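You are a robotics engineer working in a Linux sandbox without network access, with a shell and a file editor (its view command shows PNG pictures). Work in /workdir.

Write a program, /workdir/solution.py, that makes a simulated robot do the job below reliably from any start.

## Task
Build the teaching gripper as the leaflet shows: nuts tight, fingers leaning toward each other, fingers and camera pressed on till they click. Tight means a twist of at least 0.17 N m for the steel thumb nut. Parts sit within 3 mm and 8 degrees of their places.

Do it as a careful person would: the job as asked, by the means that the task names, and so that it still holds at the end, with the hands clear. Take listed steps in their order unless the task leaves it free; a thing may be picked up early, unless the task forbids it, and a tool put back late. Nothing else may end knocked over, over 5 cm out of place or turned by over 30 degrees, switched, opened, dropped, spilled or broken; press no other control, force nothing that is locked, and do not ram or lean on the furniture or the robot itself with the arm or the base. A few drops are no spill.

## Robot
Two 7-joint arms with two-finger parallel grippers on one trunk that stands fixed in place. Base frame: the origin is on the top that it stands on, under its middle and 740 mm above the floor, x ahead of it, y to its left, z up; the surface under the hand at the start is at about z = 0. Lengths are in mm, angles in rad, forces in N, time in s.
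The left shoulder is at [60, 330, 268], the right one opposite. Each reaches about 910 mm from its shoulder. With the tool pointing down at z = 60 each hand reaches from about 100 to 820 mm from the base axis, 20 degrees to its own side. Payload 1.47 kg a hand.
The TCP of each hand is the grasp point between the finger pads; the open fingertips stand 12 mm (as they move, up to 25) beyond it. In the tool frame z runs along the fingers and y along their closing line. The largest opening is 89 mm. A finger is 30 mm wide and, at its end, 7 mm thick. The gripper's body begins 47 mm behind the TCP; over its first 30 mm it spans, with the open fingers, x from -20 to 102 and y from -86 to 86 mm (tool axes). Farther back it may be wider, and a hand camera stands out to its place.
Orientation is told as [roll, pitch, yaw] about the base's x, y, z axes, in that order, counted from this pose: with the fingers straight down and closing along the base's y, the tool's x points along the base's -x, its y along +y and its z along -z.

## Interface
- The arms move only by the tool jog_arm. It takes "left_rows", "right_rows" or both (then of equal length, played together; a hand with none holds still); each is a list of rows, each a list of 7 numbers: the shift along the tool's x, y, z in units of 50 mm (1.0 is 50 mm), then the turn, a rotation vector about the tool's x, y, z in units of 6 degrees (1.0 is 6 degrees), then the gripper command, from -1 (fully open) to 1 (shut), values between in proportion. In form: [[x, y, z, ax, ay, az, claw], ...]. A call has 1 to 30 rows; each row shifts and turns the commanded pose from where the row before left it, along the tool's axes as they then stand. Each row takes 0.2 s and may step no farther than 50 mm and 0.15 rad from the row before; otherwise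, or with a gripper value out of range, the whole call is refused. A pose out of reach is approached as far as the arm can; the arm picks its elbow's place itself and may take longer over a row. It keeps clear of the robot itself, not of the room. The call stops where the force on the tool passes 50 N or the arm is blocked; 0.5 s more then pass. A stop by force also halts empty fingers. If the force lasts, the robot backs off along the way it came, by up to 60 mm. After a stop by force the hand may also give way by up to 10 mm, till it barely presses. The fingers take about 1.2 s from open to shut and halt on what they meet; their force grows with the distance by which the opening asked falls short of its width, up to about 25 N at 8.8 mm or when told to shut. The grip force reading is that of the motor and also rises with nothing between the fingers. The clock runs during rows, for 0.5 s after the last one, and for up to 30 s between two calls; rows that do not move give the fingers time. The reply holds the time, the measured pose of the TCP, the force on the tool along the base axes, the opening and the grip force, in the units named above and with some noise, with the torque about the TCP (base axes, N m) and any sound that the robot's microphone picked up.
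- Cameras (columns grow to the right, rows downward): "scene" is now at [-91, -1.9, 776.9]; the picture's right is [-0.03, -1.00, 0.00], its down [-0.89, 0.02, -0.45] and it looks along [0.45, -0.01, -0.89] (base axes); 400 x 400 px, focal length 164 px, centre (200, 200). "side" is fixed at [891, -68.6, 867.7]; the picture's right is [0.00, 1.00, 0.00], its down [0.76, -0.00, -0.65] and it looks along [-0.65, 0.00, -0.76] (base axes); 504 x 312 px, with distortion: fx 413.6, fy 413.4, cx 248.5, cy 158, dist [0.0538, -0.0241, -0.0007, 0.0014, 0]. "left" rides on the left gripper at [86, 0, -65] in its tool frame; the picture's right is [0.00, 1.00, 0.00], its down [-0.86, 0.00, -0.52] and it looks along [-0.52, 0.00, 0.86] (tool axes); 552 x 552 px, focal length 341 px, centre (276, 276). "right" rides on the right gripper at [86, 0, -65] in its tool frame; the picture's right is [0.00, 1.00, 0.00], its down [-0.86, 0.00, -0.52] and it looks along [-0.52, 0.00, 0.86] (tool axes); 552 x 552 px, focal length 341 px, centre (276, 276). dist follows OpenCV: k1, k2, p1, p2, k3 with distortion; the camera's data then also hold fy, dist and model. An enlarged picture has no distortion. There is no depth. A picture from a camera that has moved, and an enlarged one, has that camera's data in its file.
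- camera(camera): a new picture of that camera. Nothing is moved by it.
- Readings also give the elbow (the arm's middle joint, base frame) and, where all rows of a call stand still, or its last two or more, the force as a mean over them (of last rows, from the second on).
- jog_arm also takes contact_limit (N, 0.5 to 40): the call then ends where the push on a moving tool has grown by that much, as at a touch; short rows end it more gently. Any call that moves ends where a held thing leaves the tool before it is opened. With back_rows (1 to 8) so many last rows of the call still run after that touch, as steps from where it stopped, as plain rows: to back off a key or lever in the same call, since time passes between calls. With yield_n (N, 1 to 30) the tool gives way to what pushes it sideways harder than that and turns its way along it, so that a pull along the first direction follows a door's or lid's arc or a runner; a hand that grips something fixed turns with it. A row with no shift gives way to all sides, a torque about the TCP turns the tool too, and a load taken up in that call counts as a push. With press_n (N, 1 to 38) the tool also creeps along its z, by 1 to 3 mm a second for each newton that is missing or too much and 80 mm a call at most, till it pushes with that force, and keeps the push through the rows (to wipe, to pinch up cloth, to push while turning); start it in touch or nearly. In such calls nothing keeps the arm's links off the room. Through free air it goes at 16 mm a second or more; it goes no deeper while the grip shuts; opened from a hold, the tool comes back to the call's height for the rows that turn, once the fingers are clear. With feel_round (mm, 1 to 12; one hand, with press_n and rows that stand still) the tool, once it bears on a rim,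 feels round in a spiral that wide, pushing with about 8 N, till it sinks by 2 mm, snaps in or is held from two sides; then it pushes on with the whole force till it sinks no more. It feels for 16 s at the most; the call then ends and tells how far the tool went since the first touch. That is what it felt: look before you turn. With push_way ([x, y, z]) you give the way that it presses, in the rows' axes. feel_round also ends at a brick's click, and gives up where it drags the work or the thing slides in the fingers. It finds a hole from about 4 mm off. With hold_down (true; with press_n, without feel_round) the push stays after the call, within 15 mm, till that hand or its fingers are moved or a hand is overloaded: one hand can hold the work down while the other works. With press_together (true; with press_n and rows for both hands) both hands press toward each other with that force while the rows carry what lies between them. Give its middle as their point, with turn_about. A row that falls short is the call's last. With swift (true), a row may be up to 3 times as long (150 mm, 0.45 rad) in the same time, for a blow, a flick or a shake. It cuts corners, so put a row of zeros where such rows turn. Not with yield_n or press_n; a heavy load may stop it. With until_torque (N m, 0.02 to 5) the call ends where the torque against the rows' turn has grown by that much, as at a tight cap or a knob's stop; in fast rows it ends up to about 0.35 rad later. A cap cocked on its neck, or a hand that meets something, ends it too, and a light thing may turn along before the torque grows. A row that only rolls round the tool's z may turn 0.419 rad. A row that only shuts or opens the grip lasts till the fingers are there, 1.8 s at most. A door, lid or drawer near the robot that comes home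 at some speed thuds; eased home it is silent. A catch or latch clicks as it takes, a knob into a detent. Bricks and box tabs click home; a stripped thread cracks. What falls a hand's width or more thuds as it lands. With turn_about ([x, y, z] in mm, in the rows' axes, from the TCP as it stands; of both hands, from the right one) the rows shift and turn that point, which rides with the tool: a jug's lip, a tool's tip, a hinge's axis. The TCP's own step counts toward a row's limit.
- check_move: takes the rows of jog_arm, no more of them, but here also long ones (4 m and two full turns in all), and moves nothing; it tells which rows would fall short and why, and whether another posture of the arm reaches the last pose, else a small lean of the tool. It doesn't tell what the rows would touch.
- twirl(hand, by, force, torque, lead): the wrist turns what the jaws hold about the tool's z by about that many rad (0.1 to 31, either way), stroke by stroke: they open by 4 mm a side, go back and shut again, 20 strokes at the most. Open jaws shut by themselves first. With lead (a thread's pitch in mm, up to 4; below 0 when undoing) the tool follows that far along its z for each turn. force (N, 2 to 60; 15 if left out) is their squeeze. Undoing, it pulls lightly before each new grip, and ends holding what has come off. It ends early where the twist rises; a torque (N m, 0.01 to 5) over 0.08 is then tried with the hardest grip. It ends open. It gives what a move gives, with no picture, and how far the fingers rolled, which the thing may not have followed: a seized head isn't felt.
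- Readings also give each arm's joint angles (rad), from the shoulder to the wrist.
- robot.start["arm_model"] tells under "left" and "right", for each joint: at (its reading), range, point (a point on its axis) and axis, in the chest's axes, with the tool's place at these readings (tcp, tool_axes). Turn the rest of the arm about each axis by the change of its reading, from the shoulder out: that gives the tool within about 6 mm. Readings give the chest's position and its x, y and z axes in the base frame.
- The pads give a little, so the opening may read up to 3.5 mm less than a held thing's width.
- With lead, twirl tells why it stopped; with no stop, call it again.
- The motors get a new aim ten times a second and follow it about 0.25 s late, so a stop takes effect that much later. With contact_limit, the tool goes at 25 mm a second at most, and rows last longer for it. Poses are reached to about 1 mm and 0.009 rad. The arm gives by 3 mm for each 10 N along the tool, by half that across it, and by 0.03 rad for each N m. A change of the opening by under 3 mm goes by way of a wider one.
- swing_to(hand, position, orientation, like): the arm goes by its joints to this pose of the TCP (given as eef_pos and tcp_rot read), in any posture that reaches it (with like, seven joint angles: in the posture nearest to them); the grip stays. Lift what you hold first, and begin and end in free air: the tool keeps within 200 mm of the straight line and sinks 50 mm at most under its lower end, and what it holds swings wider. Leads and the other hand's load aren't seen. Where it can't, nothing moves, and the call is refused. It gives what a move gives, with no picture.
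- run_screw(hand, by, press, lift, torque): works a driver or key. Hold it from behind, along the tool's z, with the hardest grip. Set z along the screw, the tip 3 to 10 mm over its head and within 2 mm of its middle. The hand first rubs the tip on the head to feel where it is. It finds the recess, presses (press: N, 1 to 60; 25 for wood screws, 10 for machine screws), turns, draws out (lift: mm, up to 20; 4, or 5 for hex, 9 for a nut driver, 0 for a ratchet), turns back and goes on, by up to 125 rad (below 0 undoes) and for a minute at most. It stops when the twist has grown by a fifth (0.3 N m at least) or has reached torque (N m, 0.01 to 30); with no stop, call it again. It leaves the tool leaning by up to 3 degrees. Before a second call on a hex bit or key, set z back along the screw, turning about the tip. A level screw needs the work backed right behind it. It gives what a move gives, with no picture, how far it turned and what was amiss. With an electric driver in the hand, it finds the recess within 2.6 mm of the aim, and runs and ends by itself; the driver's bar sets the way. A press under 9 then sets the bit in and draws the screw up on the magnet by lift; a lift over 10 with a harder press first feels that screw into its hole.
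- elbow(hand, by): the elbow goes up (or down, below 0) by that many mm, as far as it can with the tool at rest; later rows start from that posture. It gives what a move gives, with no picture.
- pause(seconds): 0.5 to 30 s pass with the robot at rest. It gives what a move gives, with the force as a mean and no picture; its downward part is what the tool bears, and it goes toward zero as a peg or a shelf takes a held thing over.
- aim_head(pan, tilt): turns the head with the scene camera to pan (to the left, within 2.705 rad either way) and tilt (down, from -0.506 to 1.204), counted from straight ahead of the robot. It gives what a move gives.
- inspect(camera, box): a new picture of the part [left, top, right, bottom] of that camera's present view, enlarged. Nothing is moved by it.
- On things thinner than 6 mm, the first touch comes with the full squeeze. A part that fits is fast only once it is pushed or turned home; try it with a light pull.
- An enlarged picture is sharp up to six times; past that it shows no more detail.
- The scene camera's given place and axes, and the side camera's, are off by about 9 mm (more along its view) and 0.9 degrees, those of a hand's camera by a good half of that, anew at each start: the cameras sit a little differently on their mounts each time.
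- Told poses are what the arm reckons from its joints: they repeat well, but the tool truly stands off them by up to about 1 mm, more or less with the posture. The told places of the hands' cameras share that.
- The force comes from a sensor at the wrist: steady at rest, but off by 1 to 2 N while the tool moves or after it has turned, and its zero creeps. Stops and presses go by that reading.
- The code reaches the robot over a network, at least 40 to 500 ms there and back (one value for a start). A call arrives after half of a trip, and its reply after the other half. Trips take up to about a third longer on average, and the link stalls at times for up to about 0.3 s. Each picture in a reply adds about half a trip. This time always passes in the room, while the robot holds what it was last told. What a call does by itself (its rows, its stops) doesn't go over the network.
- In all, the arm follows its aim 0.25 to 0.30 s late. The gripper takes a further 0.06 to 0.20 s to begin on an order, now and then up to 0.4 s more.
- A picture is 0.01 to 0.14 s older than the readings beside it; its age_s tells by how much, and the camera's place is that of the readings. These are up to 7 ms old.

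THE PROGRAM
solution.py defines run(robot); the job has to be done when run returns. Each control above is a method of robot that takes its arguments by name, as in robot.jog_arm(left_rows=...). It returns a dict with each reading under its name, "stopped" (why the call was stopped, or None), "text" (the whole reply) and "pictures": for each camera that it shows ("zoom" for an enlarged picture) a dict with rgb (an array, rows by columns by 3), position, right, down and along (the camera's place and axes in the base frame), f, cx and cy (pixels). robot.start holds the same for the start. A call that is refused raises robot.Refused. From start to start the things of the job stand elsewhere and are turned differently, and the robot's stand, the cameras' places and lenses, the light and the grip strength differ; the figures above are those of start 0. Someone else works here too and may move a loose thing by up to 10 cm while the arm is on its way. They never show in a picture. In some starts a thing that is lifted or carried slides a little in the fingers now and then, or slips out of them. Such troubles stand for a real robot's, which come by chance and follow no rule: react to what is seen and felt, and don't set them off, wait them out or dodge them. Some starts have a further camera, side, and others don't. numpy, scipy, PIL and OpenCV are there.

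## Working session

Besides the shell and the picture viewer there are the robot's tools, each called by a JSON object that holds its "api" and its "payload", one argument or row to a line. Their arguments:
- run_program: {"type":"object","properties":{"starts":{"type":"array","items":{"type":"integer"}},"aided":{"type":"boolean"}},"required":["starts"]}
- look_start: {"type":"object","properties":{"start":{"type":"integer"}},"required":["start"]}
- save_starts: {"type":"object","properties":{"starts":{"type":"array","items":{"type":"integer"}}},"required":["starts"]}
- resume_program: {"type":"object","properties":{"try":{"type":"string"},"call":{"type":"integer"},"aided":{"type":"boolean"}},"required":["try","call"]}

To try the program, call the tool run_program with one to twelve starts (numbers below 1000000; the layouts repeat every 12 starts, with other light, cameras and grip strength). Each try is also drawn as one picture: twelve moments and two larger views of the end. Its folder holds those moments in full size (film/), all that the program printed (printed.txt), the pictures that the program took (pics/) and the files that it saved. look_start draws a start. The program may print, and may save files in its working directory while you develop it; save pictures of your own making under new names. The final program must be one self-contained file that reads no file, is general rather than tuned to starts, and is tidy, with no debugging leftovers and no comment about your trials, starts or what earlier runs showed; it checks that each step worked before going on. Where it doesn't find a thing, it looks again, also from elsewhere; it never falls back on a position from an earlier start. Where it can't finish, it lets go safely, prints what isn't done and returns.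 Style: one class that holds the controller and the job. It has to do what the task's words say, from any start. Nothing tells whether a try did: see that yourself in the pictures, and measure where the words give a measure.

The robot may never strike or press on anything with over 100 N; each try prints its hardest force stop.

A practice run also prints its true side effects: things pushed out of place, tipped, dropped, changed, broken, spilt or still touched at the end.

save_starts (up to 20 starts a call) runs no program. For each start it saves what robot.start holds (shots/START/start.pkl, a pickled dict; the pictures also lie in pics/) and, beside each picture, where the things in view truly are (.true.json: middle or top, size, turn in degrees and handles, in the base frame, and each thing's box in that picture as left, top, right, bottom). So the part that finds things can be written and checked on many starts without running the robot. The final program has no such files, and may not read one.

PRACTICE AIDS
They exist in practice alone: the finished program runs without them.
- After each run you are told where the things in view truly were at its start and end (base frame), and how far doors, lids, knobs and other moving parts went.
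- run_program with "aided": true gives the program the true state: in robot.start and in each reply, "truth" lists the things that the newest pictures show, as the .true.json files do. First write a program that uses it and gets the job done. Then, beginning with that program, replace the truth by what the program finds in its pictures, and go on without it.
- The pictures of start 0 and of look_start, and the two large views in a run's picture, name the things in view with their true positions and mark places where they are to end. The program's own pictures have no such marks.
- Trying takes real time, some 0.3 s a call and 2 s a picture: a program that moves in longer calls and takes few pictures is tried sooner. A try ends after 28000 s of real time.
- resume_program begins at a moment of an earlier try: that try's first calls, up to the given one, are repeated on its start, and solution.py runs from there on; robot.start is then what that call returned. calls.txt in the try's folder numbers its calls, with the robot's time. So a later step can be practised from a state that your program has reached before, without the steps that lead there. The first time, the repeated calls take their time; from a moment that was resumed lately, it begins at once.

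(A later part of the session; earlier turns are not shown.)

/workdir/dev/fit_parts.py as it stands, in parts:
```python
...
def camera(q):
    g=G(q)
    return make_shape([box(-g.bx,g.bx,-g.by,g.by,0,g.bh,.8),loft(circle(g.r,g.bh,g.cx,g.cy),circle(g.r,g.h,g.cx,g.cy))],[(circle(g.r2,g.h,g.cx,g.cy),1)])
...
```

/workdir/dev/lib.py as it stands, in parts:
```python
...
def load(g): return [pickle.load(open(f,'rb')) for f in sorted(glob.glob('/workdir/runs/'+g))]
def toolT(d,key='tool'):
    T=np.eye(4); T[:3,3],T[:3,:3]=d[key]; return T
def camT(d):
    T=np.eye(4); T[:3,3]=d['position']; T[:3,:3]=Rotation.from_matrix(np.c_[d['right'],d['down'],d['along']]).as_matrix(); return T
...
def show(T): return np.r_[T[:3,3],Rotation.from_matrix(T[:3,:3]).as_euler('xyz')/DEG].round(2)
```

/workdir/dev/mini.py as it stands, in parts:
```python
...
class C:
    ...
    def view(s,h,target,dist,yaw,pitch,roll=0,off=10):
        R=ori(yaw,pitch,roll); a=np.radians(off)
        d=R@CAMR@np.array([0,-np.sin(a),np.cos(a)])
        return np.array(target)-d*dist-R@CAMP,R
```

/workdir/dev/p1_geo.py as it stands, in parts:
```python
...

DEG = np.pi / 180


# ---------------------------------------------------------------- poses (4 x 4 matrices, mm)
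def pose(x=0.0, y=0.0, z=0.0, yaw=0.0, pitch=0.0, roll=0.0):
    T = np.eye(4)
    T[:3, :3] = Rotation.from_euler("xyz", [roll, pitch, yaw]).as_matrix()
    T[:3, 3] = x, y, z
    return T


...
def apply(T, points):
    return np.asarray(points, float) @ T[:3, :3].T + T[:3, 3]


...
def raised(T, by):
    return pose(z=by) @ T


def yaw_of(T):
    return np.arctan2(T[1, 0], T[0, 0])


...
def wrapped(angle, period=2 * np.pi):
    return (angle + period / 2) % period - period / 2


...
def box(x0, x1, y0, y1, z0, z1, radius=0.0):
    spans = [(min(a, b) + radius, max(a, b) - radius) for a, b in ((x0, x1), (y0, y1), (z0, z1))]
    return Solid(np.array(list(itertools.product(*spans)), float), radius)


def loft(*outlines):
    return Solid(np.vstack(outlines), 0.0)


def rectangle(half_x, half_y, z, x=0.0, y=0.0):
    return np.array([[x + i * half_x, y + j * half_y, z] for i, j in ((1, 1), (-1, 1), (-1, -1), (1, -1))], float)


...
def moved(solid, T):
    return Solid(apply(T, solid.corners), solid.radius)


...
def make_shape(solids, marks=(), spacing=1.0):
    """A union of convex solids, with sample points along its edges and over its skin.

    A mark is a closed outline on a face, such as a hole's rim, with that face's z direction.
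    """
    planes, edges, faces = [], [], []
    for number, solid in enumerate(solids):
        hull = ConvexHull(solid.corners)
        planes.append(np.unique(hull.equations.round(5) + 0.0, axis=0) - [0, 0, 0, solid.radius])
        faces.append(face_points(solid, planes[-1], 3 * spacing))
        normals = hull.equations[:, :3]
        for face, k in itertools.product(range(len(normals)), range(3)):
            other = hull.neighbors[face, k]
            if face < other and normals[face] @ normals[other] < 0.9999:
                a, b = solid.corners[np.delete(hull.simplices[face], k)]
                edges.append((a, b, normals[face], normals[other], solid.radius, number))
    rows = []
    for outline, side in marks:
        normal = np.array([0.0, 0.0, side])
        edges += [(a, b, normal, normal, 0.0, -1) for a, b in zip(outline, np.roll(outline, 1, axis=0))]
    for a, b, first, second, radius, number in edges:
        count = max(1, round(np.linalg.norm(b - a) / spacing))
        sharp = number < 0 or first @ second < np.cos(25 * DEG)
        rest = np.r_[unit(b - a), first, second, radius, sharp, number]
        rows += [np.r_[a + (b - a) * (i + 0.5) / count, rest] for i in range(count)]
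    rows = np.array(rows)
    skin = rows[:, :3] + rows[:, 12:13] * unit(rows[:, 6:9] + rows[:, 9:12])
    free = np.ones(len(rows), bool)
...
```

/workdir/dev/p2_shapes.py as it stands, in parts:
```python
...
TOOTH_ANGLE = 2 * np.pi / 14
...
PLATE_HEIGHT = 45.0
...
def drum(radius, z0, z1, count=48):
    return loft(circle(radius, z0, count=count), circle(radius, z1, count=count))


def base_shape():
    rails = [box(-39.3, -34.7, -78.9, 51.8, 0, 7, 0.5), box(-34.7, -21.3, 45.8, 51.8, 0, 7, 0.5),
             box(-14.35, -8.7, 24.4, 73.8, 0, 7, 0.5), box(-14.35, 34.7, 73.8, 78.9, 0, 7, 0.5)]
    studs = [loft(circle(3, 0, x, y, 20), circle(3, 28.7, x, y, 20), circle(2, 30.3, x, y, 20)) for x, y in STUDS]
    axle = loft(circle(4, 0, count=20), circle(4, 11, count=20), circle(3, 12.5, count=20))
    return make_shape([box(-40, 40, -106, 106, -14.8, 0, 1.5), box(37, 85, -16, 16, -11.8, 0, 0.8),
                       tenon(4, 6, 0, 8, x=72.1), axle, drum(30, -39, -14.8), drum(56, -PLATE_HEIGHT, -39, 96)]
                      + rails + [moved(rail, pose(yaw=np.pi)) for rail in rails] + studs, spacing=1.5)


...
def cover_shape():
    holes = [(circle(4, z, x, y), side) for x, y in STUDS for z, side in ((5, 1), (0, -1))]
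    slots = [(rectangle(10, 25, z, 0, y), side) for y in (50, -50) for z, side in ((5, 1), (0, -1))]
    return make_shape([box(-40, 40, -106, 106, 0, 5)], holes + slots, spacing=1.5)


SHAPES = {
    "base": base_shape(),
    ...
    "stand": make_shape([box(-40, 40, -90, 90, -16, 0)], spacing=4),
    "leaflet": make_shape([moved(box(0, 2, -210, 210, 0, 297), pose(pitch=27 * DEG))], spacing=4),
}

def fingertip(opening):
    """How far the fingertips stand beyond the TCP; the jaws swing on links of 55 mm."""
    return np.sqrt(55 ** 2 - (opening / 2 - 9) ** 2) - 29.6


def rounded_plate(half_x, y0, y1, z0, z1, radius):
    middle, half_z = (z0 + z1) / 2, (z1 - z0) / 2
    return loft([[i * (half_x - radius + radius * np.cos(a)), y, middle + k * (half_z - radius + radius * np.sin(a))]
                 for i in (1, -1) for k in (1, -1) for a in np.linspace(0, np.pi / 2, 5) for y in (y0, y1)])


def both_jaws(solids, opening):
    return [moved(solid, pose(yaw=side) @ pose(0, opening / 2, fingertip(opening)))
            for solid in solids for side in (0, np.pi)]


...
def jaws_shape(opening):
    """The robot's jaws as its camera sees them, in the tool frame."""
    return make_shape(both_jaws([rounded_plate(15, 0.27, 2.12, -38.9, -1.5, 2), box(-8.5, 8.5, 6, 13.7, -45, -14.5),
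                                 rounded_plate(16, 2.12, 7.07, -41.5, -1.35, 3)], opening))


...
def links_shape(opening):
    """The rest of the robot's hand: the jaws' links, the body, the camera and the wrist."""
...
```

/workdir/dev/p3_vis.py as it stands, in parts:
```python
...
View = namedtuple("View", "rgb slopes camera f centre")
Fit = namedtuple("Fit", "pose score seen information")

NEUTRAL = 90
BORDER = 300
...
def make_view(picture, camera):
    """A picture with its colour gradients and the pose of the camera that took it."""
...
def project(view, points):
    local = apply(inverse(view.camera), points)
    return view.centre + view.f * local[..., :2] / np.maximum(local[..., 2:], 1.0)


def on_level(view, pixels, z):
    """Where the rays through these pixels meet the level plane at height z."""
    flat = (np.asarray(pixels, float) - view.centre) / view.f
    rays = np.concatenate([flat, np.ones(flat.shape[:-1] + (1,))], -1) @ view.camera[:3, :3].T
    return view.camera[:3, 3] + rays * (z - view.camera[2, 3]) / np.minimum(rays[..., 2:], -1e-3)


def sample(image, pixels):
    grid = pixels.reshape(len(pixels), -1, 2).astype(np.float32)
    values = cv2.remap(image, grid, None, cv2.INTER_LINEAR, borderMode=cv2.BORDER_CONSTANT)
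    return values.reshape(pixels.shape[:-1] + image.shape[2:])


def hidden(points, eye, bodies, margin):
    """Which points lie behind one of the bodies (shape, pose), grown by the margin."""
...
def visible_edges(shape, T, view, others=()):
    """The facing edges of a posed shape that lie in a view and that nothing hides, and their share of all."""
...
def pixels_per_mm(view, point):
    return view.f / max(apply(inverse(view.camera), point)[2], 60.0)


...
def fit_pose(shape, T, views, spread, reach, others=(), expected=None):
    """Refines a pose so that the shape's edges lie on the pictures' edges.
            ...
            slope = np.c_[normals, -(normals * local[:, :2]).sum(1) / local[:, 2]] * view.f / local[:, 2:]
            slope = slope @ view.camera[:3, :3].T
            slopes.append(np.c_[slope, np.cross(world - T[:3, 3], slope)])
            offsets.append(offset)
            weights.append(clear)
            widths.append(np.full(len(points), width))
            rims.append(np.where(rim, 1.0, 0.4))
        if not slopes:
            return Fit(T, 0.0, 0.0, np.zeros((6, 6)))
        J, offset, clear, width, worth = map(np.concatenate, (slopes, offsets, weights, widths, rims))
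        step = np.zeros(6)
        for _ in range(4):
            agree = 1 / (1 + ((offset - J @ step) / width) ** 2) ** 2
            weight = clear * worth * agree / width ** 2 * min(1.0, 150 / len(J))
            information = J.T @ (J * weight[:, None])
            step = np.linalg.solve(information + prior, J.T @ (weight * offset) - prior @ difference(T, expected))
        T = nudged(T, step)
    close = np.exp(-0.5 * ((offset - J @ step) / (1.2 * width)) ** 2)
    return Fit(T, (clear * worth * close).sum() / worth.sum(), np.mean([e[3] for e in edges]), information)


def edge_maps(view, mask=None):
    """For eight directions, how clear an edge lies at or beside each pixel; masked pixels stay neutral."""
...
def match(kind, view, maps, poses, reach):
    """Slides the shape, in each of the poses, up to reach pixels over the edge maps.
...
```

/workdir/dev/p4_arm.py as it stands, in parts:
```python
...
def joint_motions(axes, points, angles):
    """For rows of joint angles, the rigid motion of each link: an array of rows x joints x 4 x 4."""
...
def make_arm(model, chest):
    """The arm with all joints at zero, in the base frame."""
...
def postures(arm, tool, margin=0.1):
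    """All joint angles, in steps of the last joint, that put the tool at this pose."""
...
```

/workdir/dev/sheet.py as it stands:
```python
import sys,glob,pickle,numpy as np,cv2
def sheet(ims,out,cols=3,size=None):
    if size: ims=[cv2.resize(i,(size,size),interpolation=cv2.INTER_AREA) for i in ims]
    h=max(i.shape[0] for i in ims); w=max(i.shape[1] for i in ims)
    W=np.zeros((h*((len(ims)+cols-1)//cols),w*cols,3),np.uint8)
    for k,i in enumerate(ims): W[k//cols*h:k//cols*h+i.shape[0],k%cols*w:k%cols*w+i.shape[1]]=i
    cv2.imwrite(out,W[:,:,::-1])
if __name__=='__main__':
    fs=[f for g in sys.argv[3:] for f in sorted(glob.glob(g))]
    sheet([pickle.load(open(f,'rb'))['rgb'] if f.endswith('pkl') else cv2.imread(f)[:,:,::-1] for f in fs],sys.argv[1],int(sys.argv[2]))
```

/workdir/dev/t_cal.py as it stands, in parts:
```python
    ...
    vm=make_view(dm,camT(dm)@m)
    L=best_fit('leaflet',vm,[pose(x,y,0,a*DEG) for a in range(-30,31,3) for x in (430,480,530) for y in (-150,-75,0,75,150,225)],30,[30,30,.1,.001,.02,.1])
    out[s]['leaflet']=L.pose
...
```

View /workdir/pics/a.png

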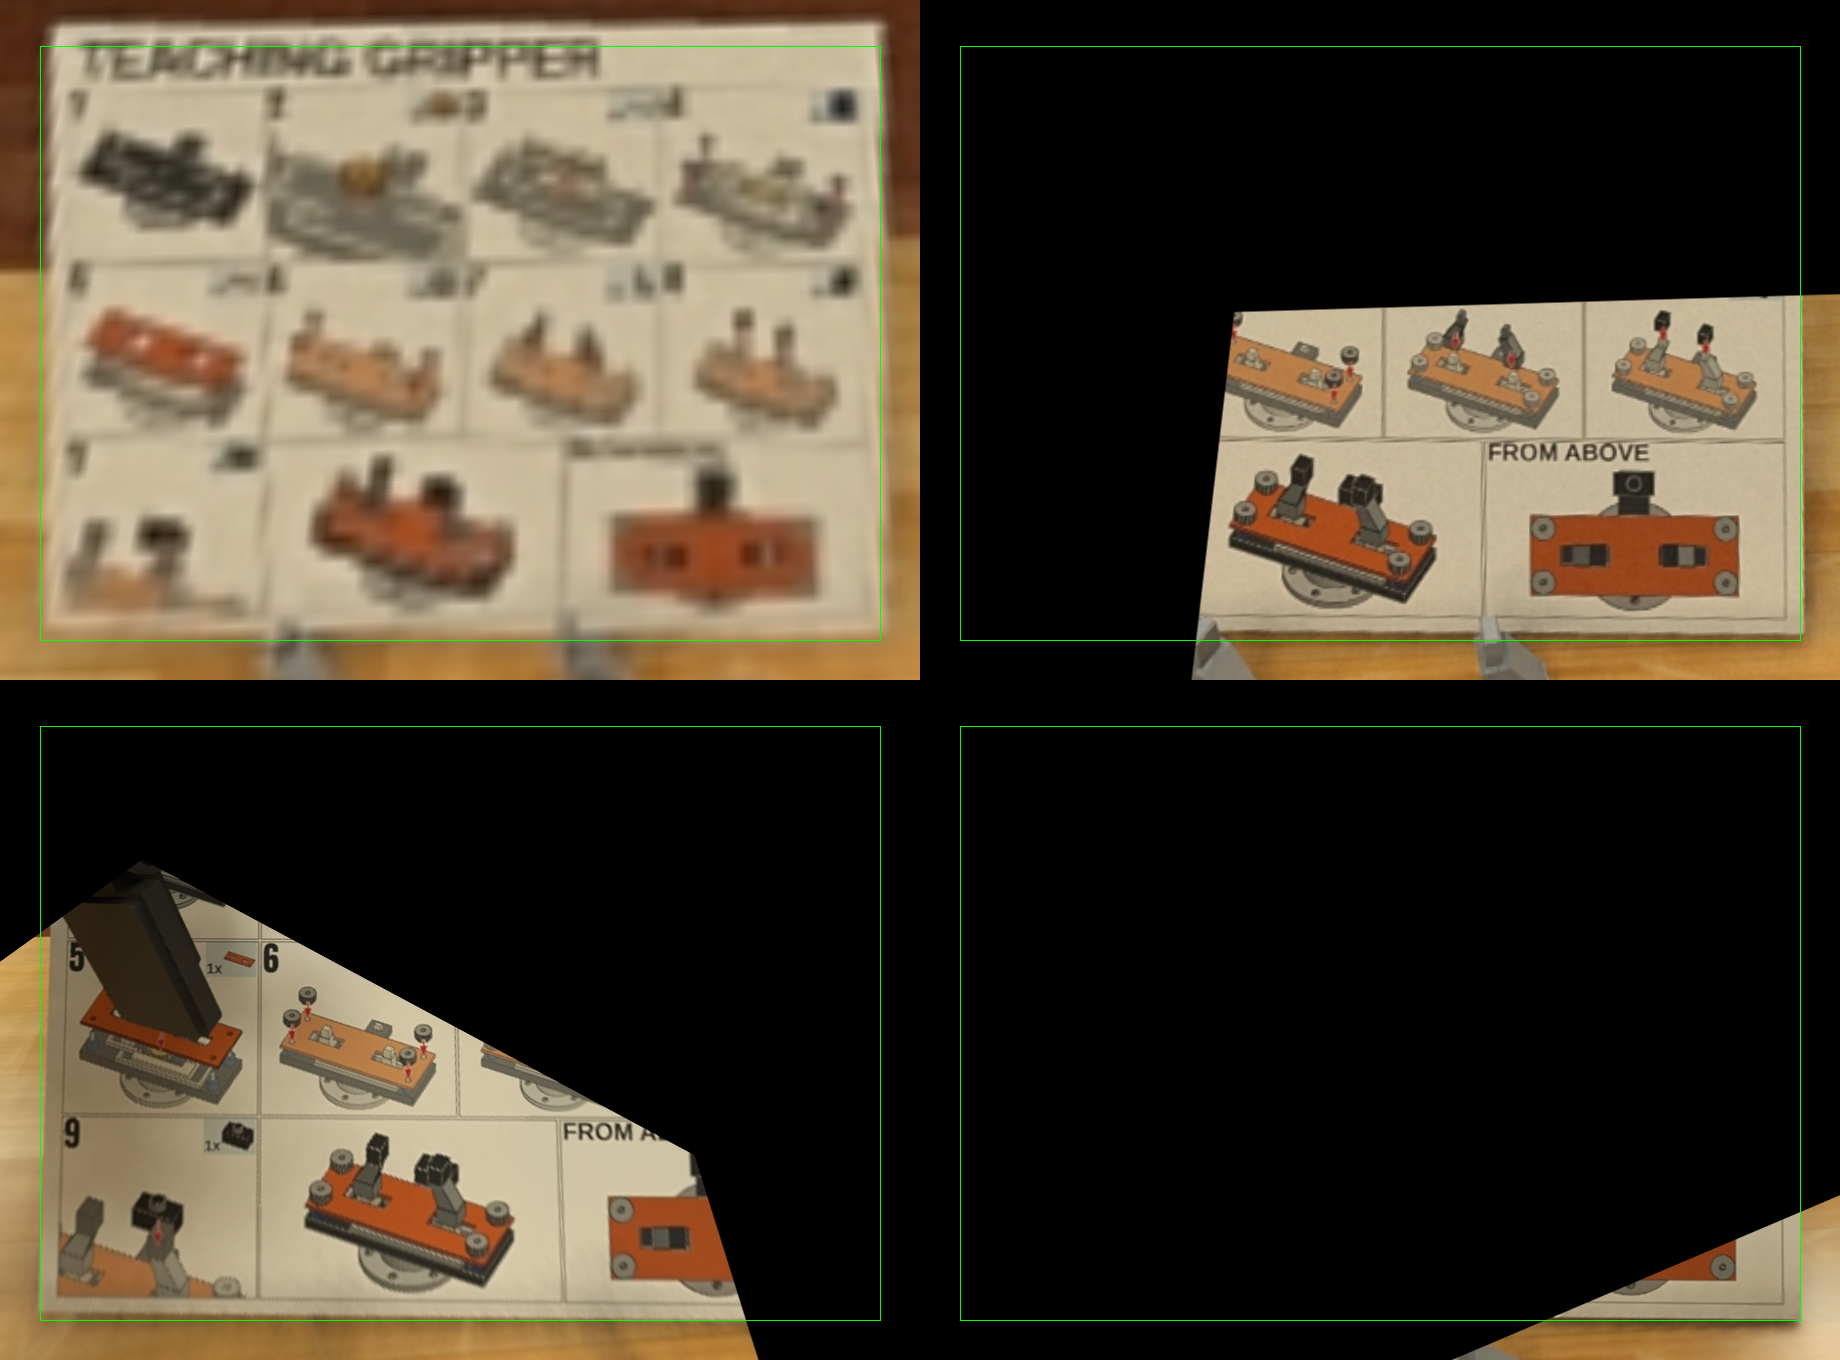

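```bash
cd /workdir/dev; python - <<'EOF'
p='p1_geo.py'; s=open(p).read()
s=s.replace('''    for outline, side in marks:
        normal = np.array([0.0, 0.0, side])
''','''    for outline, normal in marks:
''').replace("with that face's z direction","with that face's normal").replace('DEG = np.pi / 180\n','DEG = np.pi / 180\nUP = np.array([0.0, 0.0, 1.0])\n')
open(p,'w').write(s)
import re
p='p2_shapes.py'; s=open(p).read()
s=s.replace('), 1)','), UP)').replace('), -1)','), -UP)').replace('((5, 1), (0, -1))','((5, UP), (0, -UP))')
s=s.replace('''    "leaflet": make_shape([moved(box(0, 2, -210, 210, 0, 297), pose(pitch=27 * DEG))], spacing=4),''','''    "leaflet": leaflet_shape(),''')
s=s.replace('''SHAPES = {''','''def leaflet_shape():
    sheet = pose(pitch=27 * DEG)
    frames = [(apply(sheet, [[-0.5, 201, z], [-0.5, -201, z], [-0.5, -201, z + 87], [-0.5, 201, z + 87]]),
               -sheet[:3, 0]) for z in (8, 183)]
    return make_shape([moved(box(0, 2, -210, 210, 0, 297), sheet)], frames, spacing=4)


SHAPES = {''').replace('drum(30, -39, -14.8), drum(56, -PLATE_HEIGHT, -39, 96)','drum(30, -35, -14.8), drum(54, -PLATE_HEIGHT, -35, 96)')
open(p,'w').write(s)
EOF
grep -n "UP" p2_shapes.py
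cat > t.py <<'EOF'
from lib import *
C=pickle.load(open('cal.pkl','rb'))
for s in (0,2,3,4,9,11):
    D=load(f'008_start{s}/shot_*.pkl')
    vs=[make_view(d,camT(d)@C[s]['scene'] if d['cam']=='scene' else d['T']@C[s][d['cam']][0]) for d in [D[i] for i in (5,0,4,12,7,15)]]
    f=max([fit_pose(SHAPES['leaflet'],pose(dx)@C[s]['leaflet'],vs,[20,20,5,.001,.1,.1],5) for dx in (-12,-6,0)],key=lambda f:f.score)
    print(s,show(f.pose),f.score)
D=load('005_start0/shot_0*base.pkl')
vs=[make_view(d,toolT(d)@C[0][d['hand']][0]) for d in D]
plate=make_shape([box(-40,40,-106,106,-15,7),box(37,85,-16,16,-12,0)])
for z in (-37,-36,-35,-34,-33):
    print(z,np.array([fit_pose(make_shape([drum(r,-45,z,96)]),C[0]['left'][1],vs,[.1,.1,.1,.001,.001,.001],.5,[(plate,C[0]['left'][1])]).score for r in (53,53.5,54,54.5,55)]))
print(np.array([fit_pose(make_shape([drum(r,-35,-15,96)]),C[0]['left'][1],vs,[.1,.1,.1,.001,.001,.001],.5,[(plate,C[0]['left'][1])]).score for r in range(20,36)]))
EOF
python t.py
```

```text
37:    return make_shape([drum(14.4, 0, 12, 56)] + teeth, [(circle(4.6, 12), UP), (circle(4.6, 0), -UP)])
48:    holes = [(circle(4, z, x, y), side) for x, y in STUDS for z, side in ((5, UP), (0, -UP))]
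49:    slots = [(rectangle(10, 25, z, 0, y), side) for y in (50, -50) for z, side in ((5, UP), (0, -UP))]
64:    "spacer": make_shape([drum(8, 0, 13)], [(circle(3.6, 13), UP), (circle(3.6, 0), -UP)]),
68:                      [(circle(3.6, 16), UP), (circle(3.6, 0), -UP)]),
71:    "tip": make_shape([box(-11.5, 11.5, -8.5, 8.5, 0, 24, 0.8)], [(rectangle(7.3, 4.3, 0), -UP)]),
73:                         [(circle(6, 30.1), UP), (rectangle(4.3, 6.3, 0), -UP)]),
0 [488.51  65.53   0.95   0.12   2.47   2.64] 0.7344003626950412
2 [482.66 127.92   2.46  -0.     1.91  -0.33] 0.7593732210301959
3 [529.8   70.36   7.08  -0.01   0.55  -1.2 ] 0.7543154010076399
4 [478.71 133.2    5.09  -0.06   1.49  -3.13] 0.7374763815317663
9 [488.71  82.99   1.55   0.18   1.73   5.95] 0.7618788214670476
11 [482.46 128.94   6.47   0.32   3.44   4.85] 0.7753526104253264
-37 [0.322 0.491 0.634 0.663 0.49 ]
-36 [0.356 0.529 0.669 0.678 0.45 ]
-35 [0.414 0.552 0.672 0.665 0.413]
-34 [0.452 0.58  0.653 0.614 0.377]
-33 [0.477 0.585 0.626 0.552 0.336]
[0.    0.    0.    0.    0.    0.    0.    0.    0.118 0.302 0.216 0.359 0.322 0.181 0.375 0.256]
```

```bash
cd /workdir/dev; sed -i 's/sheet = pose(pitch=27 \* DEG)/sheet = pose(z=4, pitch=0.5)/; s/drum(30, -35, -14.8), drum(54, -PLATE_HEIGHT, -35, 96)/drum(32, -35.5, -14.8), drum(54.2, -PLATE_HEIGHT, -35.5, 96)/' p2_shapes.py
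sed -i 's/\[30,30,.1,.001,.02,.1\])/[30,30,2,.001,.005,.1],tries=6)/; s/range(-30,31,3)/range(-24,25,2)/' t_cal.py; python t_cal.py | grep leaf | cut -c1-90
cat > t_col.py <<'EOF'
from lib import *
C=pickle.load(open('cal.pkl','rb'))
NAMES={'brass pinion':'pinion','spacer':'spacer','toothed rack':'rack','gripper finger':'finger','slotted cover':'cover','rubber tip':'tip','steel thumb nut':'nut','wrist camera':'camera'}
def true_things(truth):
    out=[]
    for t in truth:
        if t['name'] in NAMES:
            k=NAMES[t['name']]; m=SHAPES[k].middle
            out.append((k,pose(*t['centre'][:2],t['foot_top_z'][0],(t['yaw']+(0 if k=='camera' else 90))*DEG+(90*DEG if k=='camera' else 0))@pose(-m[0],-m[1])))
    return out
COL=make_shape([drum(66,0,12,16),drum(58,12,170,16),drum(125,170,350,16)],spacing=5)
POLE=make_shape([drum(52,0,60,16),box(-40,30,-30,30,60,600)],spacing=5)
def views(s):
    for d in load(f'00[78]_start{s}/shot_*.pkl'):
        if d['name'] in('full','jaws'): continue
        v=make_view(d,camT(d)@C[s]['scene'] if d['cam']=='scene' else d['T']@C[s][d['cam']][0])
        fixed=[(SHAPES['base'],C[s]['left'][1]),(SHAPES['leaflet'],C[s]['leaflet']),(COL,pose(60,330)),(COL,pose(60,-330)),(POLE,pose())]
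        if d['cam']!='scene': fixed+=[(jaws_shape(89),d['T']),(links_shape(89),d['T'])]
        yield d,v,fixed
if __name__=='__main__':
    R={}
    for s in range(12):
        for d,v,fixed in views(s):
            g=np.stack(np.meshgrid(*[np.arange(4,v.rgb.shape[0],8)]*2),-1).reshape(-1,2); P=on_level(v,g,0.)
            free=~hidden(P,v.camera[:3,3],fixed,2)&(P[:,0]>0)&(P[:,0]<700)&(abs(P[:,1])<650)
            wood=np.median(v.rgb[g[free,1],g[free,0]],0)
            for k,T in true_things(C[s]['truth']):
                if visible_edges(SHAPES[k],T,v,fixed)[3]<.9: continue
                f=fit_pose(SHAPES[k],T,[v],[5,5,.5,.002,.002,.1],3,fixed)
                pts=SHAPES[k].skin; pts=pts[~hidden(apply(f.pose,pts),v.camera[:3,3],[(SHAPES[k],f.pose)],-.5)]
                c=np.log((sample(v.rgb,project(v,apply(f.pose,pts)))+5.)/(wood+5))
                c=np.c_[c[:,1],c[:,0]-c[:,1],c[:,2]-c[:,1]]
                R.setdefault(k,[]).append([*np.median(c,0),f.score,np.linalg.norm(f.pose[:2,3]-T[:2,3])])
    for k,r in R.items(): print(k,len(r)); print(np.percentile(r,[0,3,50,97,100],axis=0).T.round(2).tolist())
EOF
time python t_col.py
```

```text
    leaf 0.72 [488.45  65.6   -3.11   0.     0.     2.61] [560.456  68.88  130.733] [] 16
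    leaf 0.71 [529.19  36.72  -1.49   0.    -0.06  -2.78] [601.032  33.226 132.429] [] 16
    leaf 0.66 [484.72 129.86   2.45  -0.01   0.01  -1.26] [556.794 128.283 136.278] [] 16
    leaf 0.69 [532.46  71.34  -0.85   0.01  -0.15  -1.35] [604.169  69.634 133.175] [] 16
    leaf 0.68 [488.03 132.35   1.27   0.01  -0.17  -2.19] [559.656 129.58  135.317] [([575
    leaf 0.72 [544.03 -34.82   3.21  -0.01  -0.02  -1.54] [616.018 -36.742 137.083] [] 16
    leaf 0.72 [522.48  15.17  -1.57  -0.    -0.11   2.46] [594.227  18.27  132.417] [] 16
    leaf 0.72 [525.09  -6.    -1.1   -0.01  -0.12   2.57] [596.803  -2.765 132.899] [] 16
    leaf 0.73 [438.08  21.83   0.56   0.01  -0.13  -3.53] [509.717  17.391 134.568] [] 16
    leaf 0.74 [488.05  82.46  -1.81  -0.    -0.07   5.77] [559.59   89.693 132.127] [] 16
    leaf 0.69 [461.48  84.18  -2.6   -0.    -0.04   0.53] [533.469  84.843 131.282] [] 16
    leaf 0.75 [484.14 129.05  -0.78  -0.01  -0.12   5.19] [555.627 135.565 133.22 ] [] 16
rack 108
[[-0.48, -0.32, -0.11, 0.04, 0.17], [-0.19, -0.18, -0.15, -0.11, -0.1], [0.18, 0.22, 0.28, 0.34, 0.35], [0.56, 0.59, 0.69, 0.76, 0.82], [0.07, 0.19, 1.13, 2.78, 3.15]]
finger 84
[[-0.65, -0.56, -0.37, -0.23, -0.14], [-0.19, -0.19, -0.14, -0.1, -0.06], [0.23, 0.24, 0.31, 0.4, 0.43], [0.68, 0.72, 0.81, 0.87, 0.88], [0.06, 0.18, 0.9, 2.58, 3.39]]
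spacer 316
[[-0.91, -0.83, -0.64, -0.31, -0.18], [-0.27, -0.24, -0.17, -0.11, -0.05], [0.37, 0.41, 0.51, 0.6, 0.67], [0.69, 0.82, 0.93, 0.97, 0.97], [0.05, 0.18, 0.78, 1.96, 2.9]]
nut 235
[[-0.56, -0.52, -0.21, 0.21, 0.36], [-0.23, -0.2, -0.12, -0.03, -0.02], [0.06, 0.1, 0.25, 0.38, 0.42], [0.66, 0.71, 0.79, 0.85, 0.91], [0.02, 0.2, 0.98, 2.74, 4.17]]
cover 24
[[-0.44, -0.41, -0.28, -0.21, -0.2], [0.24, 0.25, 0.35, 0.41, 0.42], [-0.86, -0.84, -0.35, -0.07, -0.06], [0.76, 0.77, 0.92, 0.97, 0.97], [0.15, 0.17, 0.82, 4.65, 4.79]]
pinion 73
[[-0.63, -0.59, -0.39, 0.09, 0.13], [-0.11, -0.1, 0.04, 0.08, 0.1], [-0.44, -0.41, -0.34, -0.03, 0.05], [0.51, 0.55, 0.65, 0.75, 0.77], [0.03, 0.17, 0.74, 1.89, 2.95]]
tip 148
[[-1.82, -1.5, -1.04, -0.6, -0.5], [-0.16, -0.13, -0.06, -0.01, 0.0], [0.07, 0.09, 0.16, 0.3, 0.32], [0.78, 0.83, 0.9, 0.96, 0.97], [0.09, 0.17, 0.75, 1.91, 2.18]]
camera 6
[[-1.28, -1.26, -1.0, -0.59, -0.54], [-0.1, -0.09, -0.03, -0.03, -0.03], [0.11, 0.11, 0.14, 0.29, 0.31], [0.84, 0.85, 0.88, 0.94, 0.95], [0.41, 0.42, 0.83, 1.27, 1.28]]
real	1m0.144s
user	0m58.750s
sys	0m0.304s
```

```bash
cd /workdir/dev; python - <<'EOF'
p='p3_vis.py'; s=open(p).read()
s=s.replace('Fit = namedtuple("Fit", "pose score seen information")','Fit = namedtuple("Fit", "pose score seen count information")')
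s=s.replace('return Fit(T, 0.0, 0.0, np.zeros((6, 6)))','return Fit(T, 0.0, 0.0, 0.0, np.zeros((6, 6)))')
s=s.replace('''    return Fit(T, (clear * worth * close).sum() / worth.sum(), np.mean([e[3] for e in edges]), information)''','''    return Fit(T, np.average(clear * close, weights=worth), np.mean([e[3] for e in edges]), worth.sum(), information)''')
s+='''def covered(view, bodies, margin, level=0.0):
    """The pixels in which the bodies hide the level plane, or which show it outside the work area."""
    side = len(view.rgb)
    ticks = (np.arange(side // 4) + 0.5) * side / (side // 4) - 0.5
    ground = on_level(view, np.stack(np.meshgrid(ticks, ticks), -1).reshape(-1, 2), level)
    mask = ((ground[:, :2] < WORK_AREA[0]) | (ground[:, :2] > WORK_AREA[1])).any(1)
    mask[~mask] = hidden(ground[~mask], view.camera[:3, 3], bodies, margin)
    return cv2.resize(mask.reshape(side // 4, -1).astype(np.float32), (side, side)) > 0.3


def colour_fits(kind, T, view, table, others):
    """Whether the picture has the part's colour, relative to the table's, where this pose puts it."""
    shape = SHAPES[kind]
    points = apply(T, shape.skin[::len(shape.skin) // 100])
    pixels = project(view, points[~hidden(points, view.camera[:3, 3], others + [(shape, T)], -0.7)])
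    pixels = pixels[((pixels > 0) & (pixels < len(view.rgb) - 1)).all(1)]
    if len(pixels) < 8:
        return False
    red, green, blue = np.log((sample(view.rgb, pixels) + 5.0) / (table + 5.0)).T
    colour, (low, high) = np.median([green, red - green, blue - green], axis=1), np.transpose(PARTS[kind].colour)
    return bool(((colour > low) & (colour < high)).all())


def share_hidden(body, eye, others):
    shape, T = body
    return hidden(apply(T, shape.skin[::4]), eye, others, 0.0).mean()


def in_line(first, second, eye):
    """Whether one of two bodies mostly covers the other, as seen from the eye."""
    return any(hidden(eye + 3 * (apply(T, shape.skin[::4]) - eye), eye, [other], 0.5).mean() > 0.45
               for (shape, T), other in ((first, second), (second, first)))


def evidence(fit):
    return (fit.score - 0.42) * np.sqrt(fit.count)


def find_parts(view, stances, known, level=0.0):
    """The parts that stand on a level plane beside the known bodies, as pairs of kind and fit.

    stances gives, for each kind sought, the poses about the origin in which it may stand.
    """
    mask = covered(view, known, 1.5, level)
    if mask.all():
        return []
    maps, table = edge_maps(view, mask), np.median(view.rgb[~mask], axis=0)
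    busy = maps[:, BORDER:-BORDER, BORDER:-BORDER].max(0) > 190
    cell = int(np.clip(0.12 * view.f, 40, 100))
    candidates = []
    for top, left in itertools.product(range(0, len(busy), cell), repeat=2):
        if busy[top:top + cell, left:left + cell].sum() < 25:
            continue
        for kind, poses in stances.items():
            poses = raised(poses, level)
            middles = poses[:, :3, :3] @ SHAPES[kind].middle + poses[:, :3, 3]
            poses[:, :3, 3] += on_level(view, [[left + cell / 2, top + cell / 2]], middles[:, 2:]) - middles
            scores, poses = match(kind, view, maps, poses, 0.6 * cell)
            candidates += [(scores[i], kind, poses[i]) for i in np.argsort(-scores)[:3] if scores[i] > 0.5]
    fits, tried = [], []
    for score, kind, T in sorted(candidates, key=lambda candidate: -candidate[0]):
        middle = apply(T, SHAPES[kind].middle)
        rivals = [best for best, other, at in tried if other == kind and np.linalg.norm(at - middle) < 15]
        if len(rivals) < 4 and score > max(rivals, default=0) - 0.08 and colour_fits(kind, T, view, table, known):
            tried.append((score, kind, middle))
            fits.append((kind, fit_pose(SHAPES[kind], T, [view], RESTING, 2.5, known)))
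    found = []
    for kind, fit in sorted(fits, key=lambda pair: -evidence(pair[1])):
        if convincing(kind, fit) and not any(in_line((SHAPES[kind], fit.pose), (SHAPES[other], rival.pose),
                                                     view.camera[:3, 3]) for other, rival in found):
            found.append((kind, fit))
    return found


def convincing(kind, fit):
    return fit.score > PARTS[kind].score and fit.seen > 0.5


'''
s=s.replace('''NEUTRAL = 90''','''WORK_AREA = np.array([[20.0, -620.0], [700.0, 620.0]])
RESTING = [5, 5, 0.5, 0.003, 0.003, 0.2]
NEUTRAL = 90''')
open(p,'w').write(s)
p='p2_shapes.py'; s=open(p).read()
s=s.replace('''def fingertip(''','''# symmetry: the turn about z that leaves the part as it is; turn_step: how finely its turn is searched;
# score: the share of its edges that must show; colour: ranges of log brightness, redness and blueness.
Part = namedtuple("Part", "symmetry turn_step score colour")
PARTS = {
    "pinion": Part(TOOTH_ANGLE, 7 * DEG, 0.45, [(-0.9, 0.5), (-0.2, 0.2), (-0.7, 0.1)]),
    "rack": Part(2 * np.pi, 4 * DEG, 0.5, [(-0.7, 0.5), (-0.3, 0.0), (0.08, 0.5)]),
    "spacer": Part(0.0, 1.0, 0.62, [(-1.2, 0.1), (-0.45, 0.0), (0.32, 0.9)]),
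    "cover": Part(np.pi, 2 * DEG, 0.6, [(-0.8, 0.2), (0.12, 0.6), (-1.2, 0.1)]),
    "nut": Part(0.0, 1.0, 0.6, [(-0.8, 0.7), (-0.35, 0.05), (0.0, 0.55)]),
    "finger": Part(2 * np.pi, 10 * DEG, 0.6, [(-0.9, 0.1), (-0.3, 0.02), (0.12, 0.55)]),
    "tip": Part(np.pi, 12 * DEG, 0.68, [(-2.6, -0.35), (-0.25, 0.1), (-0.05, 0.45)]),
    "camera": Part(np.pi, 9 * DEG, 0.65, [(-2.6, -0.3), (-0.25, 0.1), (-0.05, 0.45)]),
}


def upright_stances(kind):
    part = PARTS[kind]
    return np.array([pose(z=16 * (kind == "cover"), yaw=a) for a in np.arange(0, part.symmetry + 1e-3, part.turn_step)])


def fingertip(''')
open(p,'w').write(s)
EOF
cat > t_det.py <<'EOF'
from t_col import *
import time
from multiprocessing import Pool
cv2.setNumThreads(1)
def go(s):
    out=[]; tt=true_things(C[s]['truth']); n=0; t0=time.time(); seen=set(); ims=[]
    for i,(d,v,fixed) in enumerate(views(s)):
        found=find_parts(v,{k:upright_stances(k) for k in PARTS},fixed); n+=1; used=set(); bad=False
        for k,f in found:
            m=[j for j,(kk,T) in enumerate(tt) if kk==k and np.linalg.norm(T[:2,3]-f.pose[:2,3])<7 and (PARTS[k].symmetry==0 or k=='pinion' or abs(wrapped(yaw_of(T)-yaw_of(f.pose),PARTS[k].symmetry))<.12)]
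            if m: used.add(m[0]); seen.add(m[0])
            elif k=='camera' : out.append(f'{s} cam {show(f.pose)[[0,1,5]].round()}') if 'cam' not in seen else None; seen.add('cam')
            else: out.append(f'{s} {i} {d["cam"]} FALSE {k} {show(f.pose)} {f.score:.2f} {f.seen:.2f}'); bad=True
        for j,(k,T) in enumerate(tt):
            sn=visible_edges(SHAPES[k],T,v,fixed)[3]
            if j not in used and sn>.8: out.append(f'{s} {i} {d["cam"]} MISS {k} {T[:2,3]} {sn:.2f} {pixels_per_mm(v,T[:3,3]):.2f}')
    out.append(f'{s} seen {len(seen)} time {(time.time()-t0)/n:.1f}')
    return out
with Pool(2) as p:
    for o in p.imap(go,range(12)): print('\n'.join(o))
EOF
time python t_det.py
```

```text
0 cam [397.  94.  79.]
0 5 scene MISS nut [ 318. -266.] 1.00 1.05
0 seen 17 time 3.8
1 cam [343. 214.  81.]
1 0 scene FALSE tip [392.26 290.86   0.    -0.    -0.   177.46] 0.70 0.51
1 2 scene MISS spacer [ 219. -187.] 1.00 1.12
1 7 left FALSE nut [389.09 280.72   0.06   0.    -0.    -4.74] 0.67 0.55
1 13 right FALSE cover [ 419.47 -202.95   15.92   -0.01    0.      6.32] 0.71 0.65
1 13 right FALSE tip [ 363.2  -136.81   -0.01    0.04    0.     93.12] 0.70 0.60
1 seen 17 time 3.8
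2 cam [411.  84.  61.]
2 7 left FALSE finger [ 308.45  139.68   -0.01   -0.01   -0.05 -164.54] 0.75 0.77
2 8 left FALSE finger [ 310.78  139.65    0.17    0.05   -0.08 -174.17] 0.76 1.00
2 8 left FALSE finger [424.45 271.7    0.02  -0.01  -0.07 153.92] 0.79 0.55
2 14 right FALSE finger [ 310.05  140.09    0.11    0.04   -0.13 -174.12] 0.75 1.00
2 seen 17 time 4.0
3 1 scene FALSE tip [234.65 173.2    0.    -0.    -0.   117.13] 0.74 0.59
3 cam [454.  89.  98.]
3 3 scene FALSE finger [293.17 393.38   0.02  -0.     0.04 -48.5 ] 0.65 0.53
3 4 scene FALSE finger [250.71 155.98   0.01   0.02   0.07 112.99] 0.67 0.58
3 5 scene MISS nut [ 277. -326.] 1.00 1.06
3 6 left FALSE tip [441.49  86.96   0.12  -0.05   0.02  98.61] 0.68 0.91
3 13 right FALSE cover [ 451.32 -279.45   16.02    0.01   -0.01   13.87] 0.67 0.65
3 13 right FALSE tip [440.2   86.88  -0.02  -0.03  -0.03  97.27] 0.82 0.58
3 13 right FALSE cover [ 533.27 -274.76   16.      0.     -0.01   13.86] 0.60 0.56
3 seen 17 time 4.0
4 5 scene MISS nut [ 349. -256.] 1.00 1.03
4 14 right FALSE finger [425.57 184.29  -0.1   -0.01  -0.01 151.9 ] 0.62 0.52
4 16 right FALSE cover [ 439.85 -286.85   16.     -0.      0.01  172.43] 0.65 0.52
4 seen 17 time 4.1
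5 cam [350. 159.  78.]
5 1 scene MISS spacer [ 237. -149.] 1.00 1.09
5 4 scene MISS spacer [ 237. -149.] 1.00 1.09
5 5 scene MISS spacer [ 237. -149.] 1.00 1.09
5 5 scene MISS spacer [ 258. -231.] 1.00 1.08
5 8 left FALSE tip [356.41 251.05  -0.06  -0.01  -0.    28.16] 0.72 0.60
5 seen 17 time 4.0
6 cam [338. 191. 116.]
6 5 scene MISS spacer [ 224. -178.] 0.87 1.12
6 12 right FALSE finger [441.5  170.57  -0.    -0.01   0.04 153.43] 0.68 0.56
6 14 right FALSE finger [441.56 170.67  -0.    -0.01   0.03 153.43] 0.69 0.61
6 seen 17 time 4.0
7 1 scene MISS spacer [ 195. -148.] 1.00 1.11
7 2 scene MISS spacer [ 195. -148.] 1.00 1.11
7 4 scene FALSE tip [449.47 193.22  -0.03  -0.    -0.03 102.91] 0.71 0.60
7 cam [384. 107.  96.]
7 seen 17 time 5.1
8 2 scene FALSE nut [ 152.24 -264.92   -0.01   -0.01    0.01   -2.79] 0.62 0.56
8 cam [346.   8.  63.]
8 seen 17 time 3.9
9 0 scene FALSE finger [283.15 394.07   0.02  -0.01   0.1  -46.7 ] 0.64 0.53
9 2 scene FALSE finger [ 293.61 -401.8     0.01   -0.      0.   -135.6 ] 0.60 0.55
9 cam [394.  99.  87.]
9 8 left FALSE finger [430.62 278.64   0.12  -0.     0.03 159.68] 0.80 0.51
9 9 left FALSE tip [ 165.25  214.08   -0.04   -0.05    0.02 -173.6 ] 0.76 0.98
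9 seen 17 time 3.4
10 cam [278. 155. 111.]
10 2 scene MISS spacer [ 255. -227.] 1.00 1.07
10 2 scene MISS nut [ 316. -273.] 1.00 1.04
10 4 scene FALSE tip [424.86 197.25  -0.02  -0.    -0.04 103.41] 0.71 0.67
10 7 left FALSE tip [431.51 195.38  -0.05   0.    -0.02   9.38] 0.69 0.58
10 8 left FALSE tip [336.39 245.08   0.04   0.02   0.01 143.04] 0.75 0.67
10 seen 17 time 3.1
11 0 scene FALSE tip [357.61 208.98   0.01  -0.05  -0.    63.24] 0.73 0.71
11 cam [369. 204.  63.]
11 4 scene FALSE finger [427.57 195.43  -0.01  -0.02   0.01  97.8 ] 0.64 0.55
11 8 left FALSE finger [433.01 219.22  -0.02  -0.     0.05 160.06] 0.62 0.51
11 11 left FALSE rack [378.53 307.43  -0.01   0.     0.01  20.12] 0.55 0.59
11 12 right FALSE tip [423.79 193.9   -0.02  -0.02  -0.02  99.54] 0.76 0.63
11 13 right FALSE cover [ 536.06 -231.48   15.99   -0.01   -0.01   30.47] 0.69 0.51
11 15 right MISS cover [ 539. -239.] 0.96 1.05
11 seen 17 time 2.8
real	6m59.225s
user	13m36.386s
sys	0m2.020s
```

```bash
cd /workdir/dev; python - <<'EOF'
p='p2_shapes.py'; s=open(p).read()
s=s[:s.index('def both_jaws')]+'''def hand_shape(solids, spacing):
    """A shape given in the tool's axes, in the hand's frame: that frame is upright when the fingers point down."""
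    return make_shape([moved(solid, DOWN) for solid in solids], spacing=spacing)


@functools.lru_cache(maxsize=None)
def jaws_shape(opening):
    jaw = [rounded_plate(15, 0.27, 2.12, -38.9, -1.5, 2), rounded_plate(16, 2.12, 7.07, -41.5, -1.35, 3),
           box(-8.5, 8.5, 6, 13.7, -45, -14.5)]
    return hand_shape([moved(solid, pose(yaw=side) @ pose(0, opening / 2, fingertip(opening)))
                       for solid in jaw for side in (0, np.pi)], 1.0)


@functools.lru_cache(maxsize=None)
def links_shape(opening):
    """The jaws' links, the gripper's body and the wrist."""
    y, z = opening / 2, fingertip(opening)
    inner = [(y + 3, z - 40), (y + 17, z - 40), (y + 19, z - 47), (28, -78), (12, -78)]
    outer = [(y + 13, z - 38), (y + 34, z - 57), (y + 42, z - 74), (62, -98), (28, -98)]
    links = [loft([[i * half, side * a, b] for i in (1, -1) for a, b in outline])
             for outline, half in ((inner, 16.5), (outer, 12)) for side in (1, -1)]
    body = loft(rectangle(21, 52, -47), rectangle(24, 58, -77), rectangle(40, 58, -110), rectangle(40, 42, -150))
    return hand_shape(links + [body, drum(46, -290, -150, 12)], 3.0)


def hand_bodies(T, opening):
    return [(jaws_shape(round(opening)), T), (links_shape(round(opening)), T)]


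HAND_CAMERA = hand_shape([loft(rectangle(24, 26, -44, x=86), rectangle(30, 26, -90, x=92),
                               rectangle(20, 20, -160, x=45))], 4.0)
COLUMN = make_shape([drum(65, 0, 12, 24), drum(56, 12, 170, 16), drum(70, 170, 340, 16)], spacing=3)
SHOULDER = make_shape([drum(125, 190, 345, 16)], spacing=6)
POLE = make_shape([drum(52, 0, 60, 16), box(-40, 30, -30, 30, 60, 600)], spacing=4)


'''
s=s.replace('''def fingertip(''','''# ---------------------------------------------------------------- the robot's own shapes

DOWN = np.diag([-1.0, 1.0, -1.0, 1.0])
WIDEST = 88.8


def fingertip(''')
open(p,'w').write(s)

p='p4_arm.py'; s=open(p).read()
s+='''def posture_costs(arm, q):
    """How awkward each posture is: twisted out of the arm's plane, near a joint's limit or folded tight."""
    room = np.minimum(q - arm.limits[:, 0], arm.limits[:, 1] - q)
    return (0.4 * (q[:, 2] ** 2 + q[:, 4] ** 2) + 0.08 * q[:, 0] ** 2 + 0.03 * q[:, 6] ** 2
            + 12 * (np.maximum(0.5 - room, 0) ** 2).sum(1) + 2 * np.maximum(1.4 - q[:, 3], 0) ** 2)


def best_posture(arm, T, near=None):
    """The easiest posture for a pose of the hand, or the one nearest to given angles, and its cost."""
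    q = postures(arm, T @ DOWN)
    if not len(q):
        return None, np.inf
    costs = posture_costs(arm, q) if near is None else ((q - near) ** 2).sum(1)
    return q[costs.argmin()], costs.min()


def hand_poses(arm, q):
    return joint_motions(arm.axes, arm.points, q)[:, 6] @ arm.tool @ DOWN


'''
open(p,'w').write(s)
EOF
cat > t.py <<'EOF'
from lib import *
d=pickle.load(open('../shots/0/start.pkl','rb')); arm=make_arm(d['arm_model']['right'],pose(*d['chest position']))
for r in (90,120,150,180,210,240):
    for pitch in (0,15,25):
        row=[]
        for yaw in (180,225,135,270,90):
            q,c=best_posture(arm,pose(60+r,-330,10,yaw*DEG,-pitch*DEG)@pose(z=19)); row.append(round(c,1))
            if yaw==180: q0=q
        print(r,pitch,row,q0)
EOF
python t.py | sed 's/np.float64//g'
```

```text
90 0 [(8.3), (7.3), (7.3), (7.4), (7.4)] [-0.39  -0.315  0.244  3.058 -2.947 -0.397  2.804]
90 15 [(4.2), (4.3), (4.3), (4.9), (4.9)] [-1.778 -0.841  1.465  2.968 -2.161 -0.906  1.803]
90 25 [(3.2), (3.4), (3.4), (4.3), (4.3)] [ 1.233  1.091 -1.472  2.829 -2.12  -1.141  1.803]
120 0 [(4.6), (4.5), (4.5), (4.4), (4.4)] [-1.104 -0.348  0.786  3.01  -2.555 -0.45   2.253]
120 15 [(3.5), (3.7), (3.7), (4.3), (4.3)] [ 1.305  1.102 -1.599  2.895 -2.009 -1.142  1.702]
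120 25 [(1.9), (2.8), (2.8), (3.8), (3.8)] [-0.    -0.349 -0.     3.057 -0.     0.87   0.   ]
150 0 [(4.0), (3.9), (3.9), (3.9), (3.9)] [-1.474 -0.433  1.133  2.954 -2.306 -0.538  2.003]
150 15 [(2.8), (3.1), (3.1), (3.7), (3.7)] [ 0.834 -0.777 -1.16   3.055 -0.881  1.022  0.601]
150 25 [(1.1), (1.6), (1.6), (3.2), (3.2)] [-0.    -0.23   0.     2.957 -0.     0.851  0.   ]
180 0 [(3.5), (3.4), (3.4), (3.4), (3.4)] [-1.736 -0.765  1.39   2.921 -1.96  -0.828  1.702]
180 15 [(1.5), (2.0), (2.0), (3.1), (3.1)] [-0.    -0.317  0.     3.016 -0.     0.704  0.   ]
180 25 [(0.5), (0.9), (0.9), (2.8), (2.8)] [-0.    -0.129  0.     2.856 -0.     0.851  0.   ]
210 0 [(2.9), (2.9), (2.9), (2.8), (2.8)] [-1.834 -1.037  1.503  2.838 -1.808 -1.083  1.652]
210 15 [(0.8), (1.2), (1.2), (2.5), (2.5)] [-0.    -0.204  0.     2.916 -0.     0.691  0.   ]
210 25 [(0.1), (0.4), (0.4), (1.8), (1.8)] [-0.    -0.039  0.     2.754 -0.     0.863  0.   ]
240 0 [(1.9), (1.9), (1.9), (2.0), (2.0)] [-0.    -0.305  0.     3.057 -0.     0.39   0.   ]
240 15 [(0.3), (0.6), (0.6), (1.5), (1.5)] [-0.    -0.106  0.     2.815 -0.     0.694  0.   ]
240 25 [(0.0), (0.7), (0.7), (1.1), (1.1)] [-0.     0.044 -0.     2.65  -0.     0.883  0.   ]
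```

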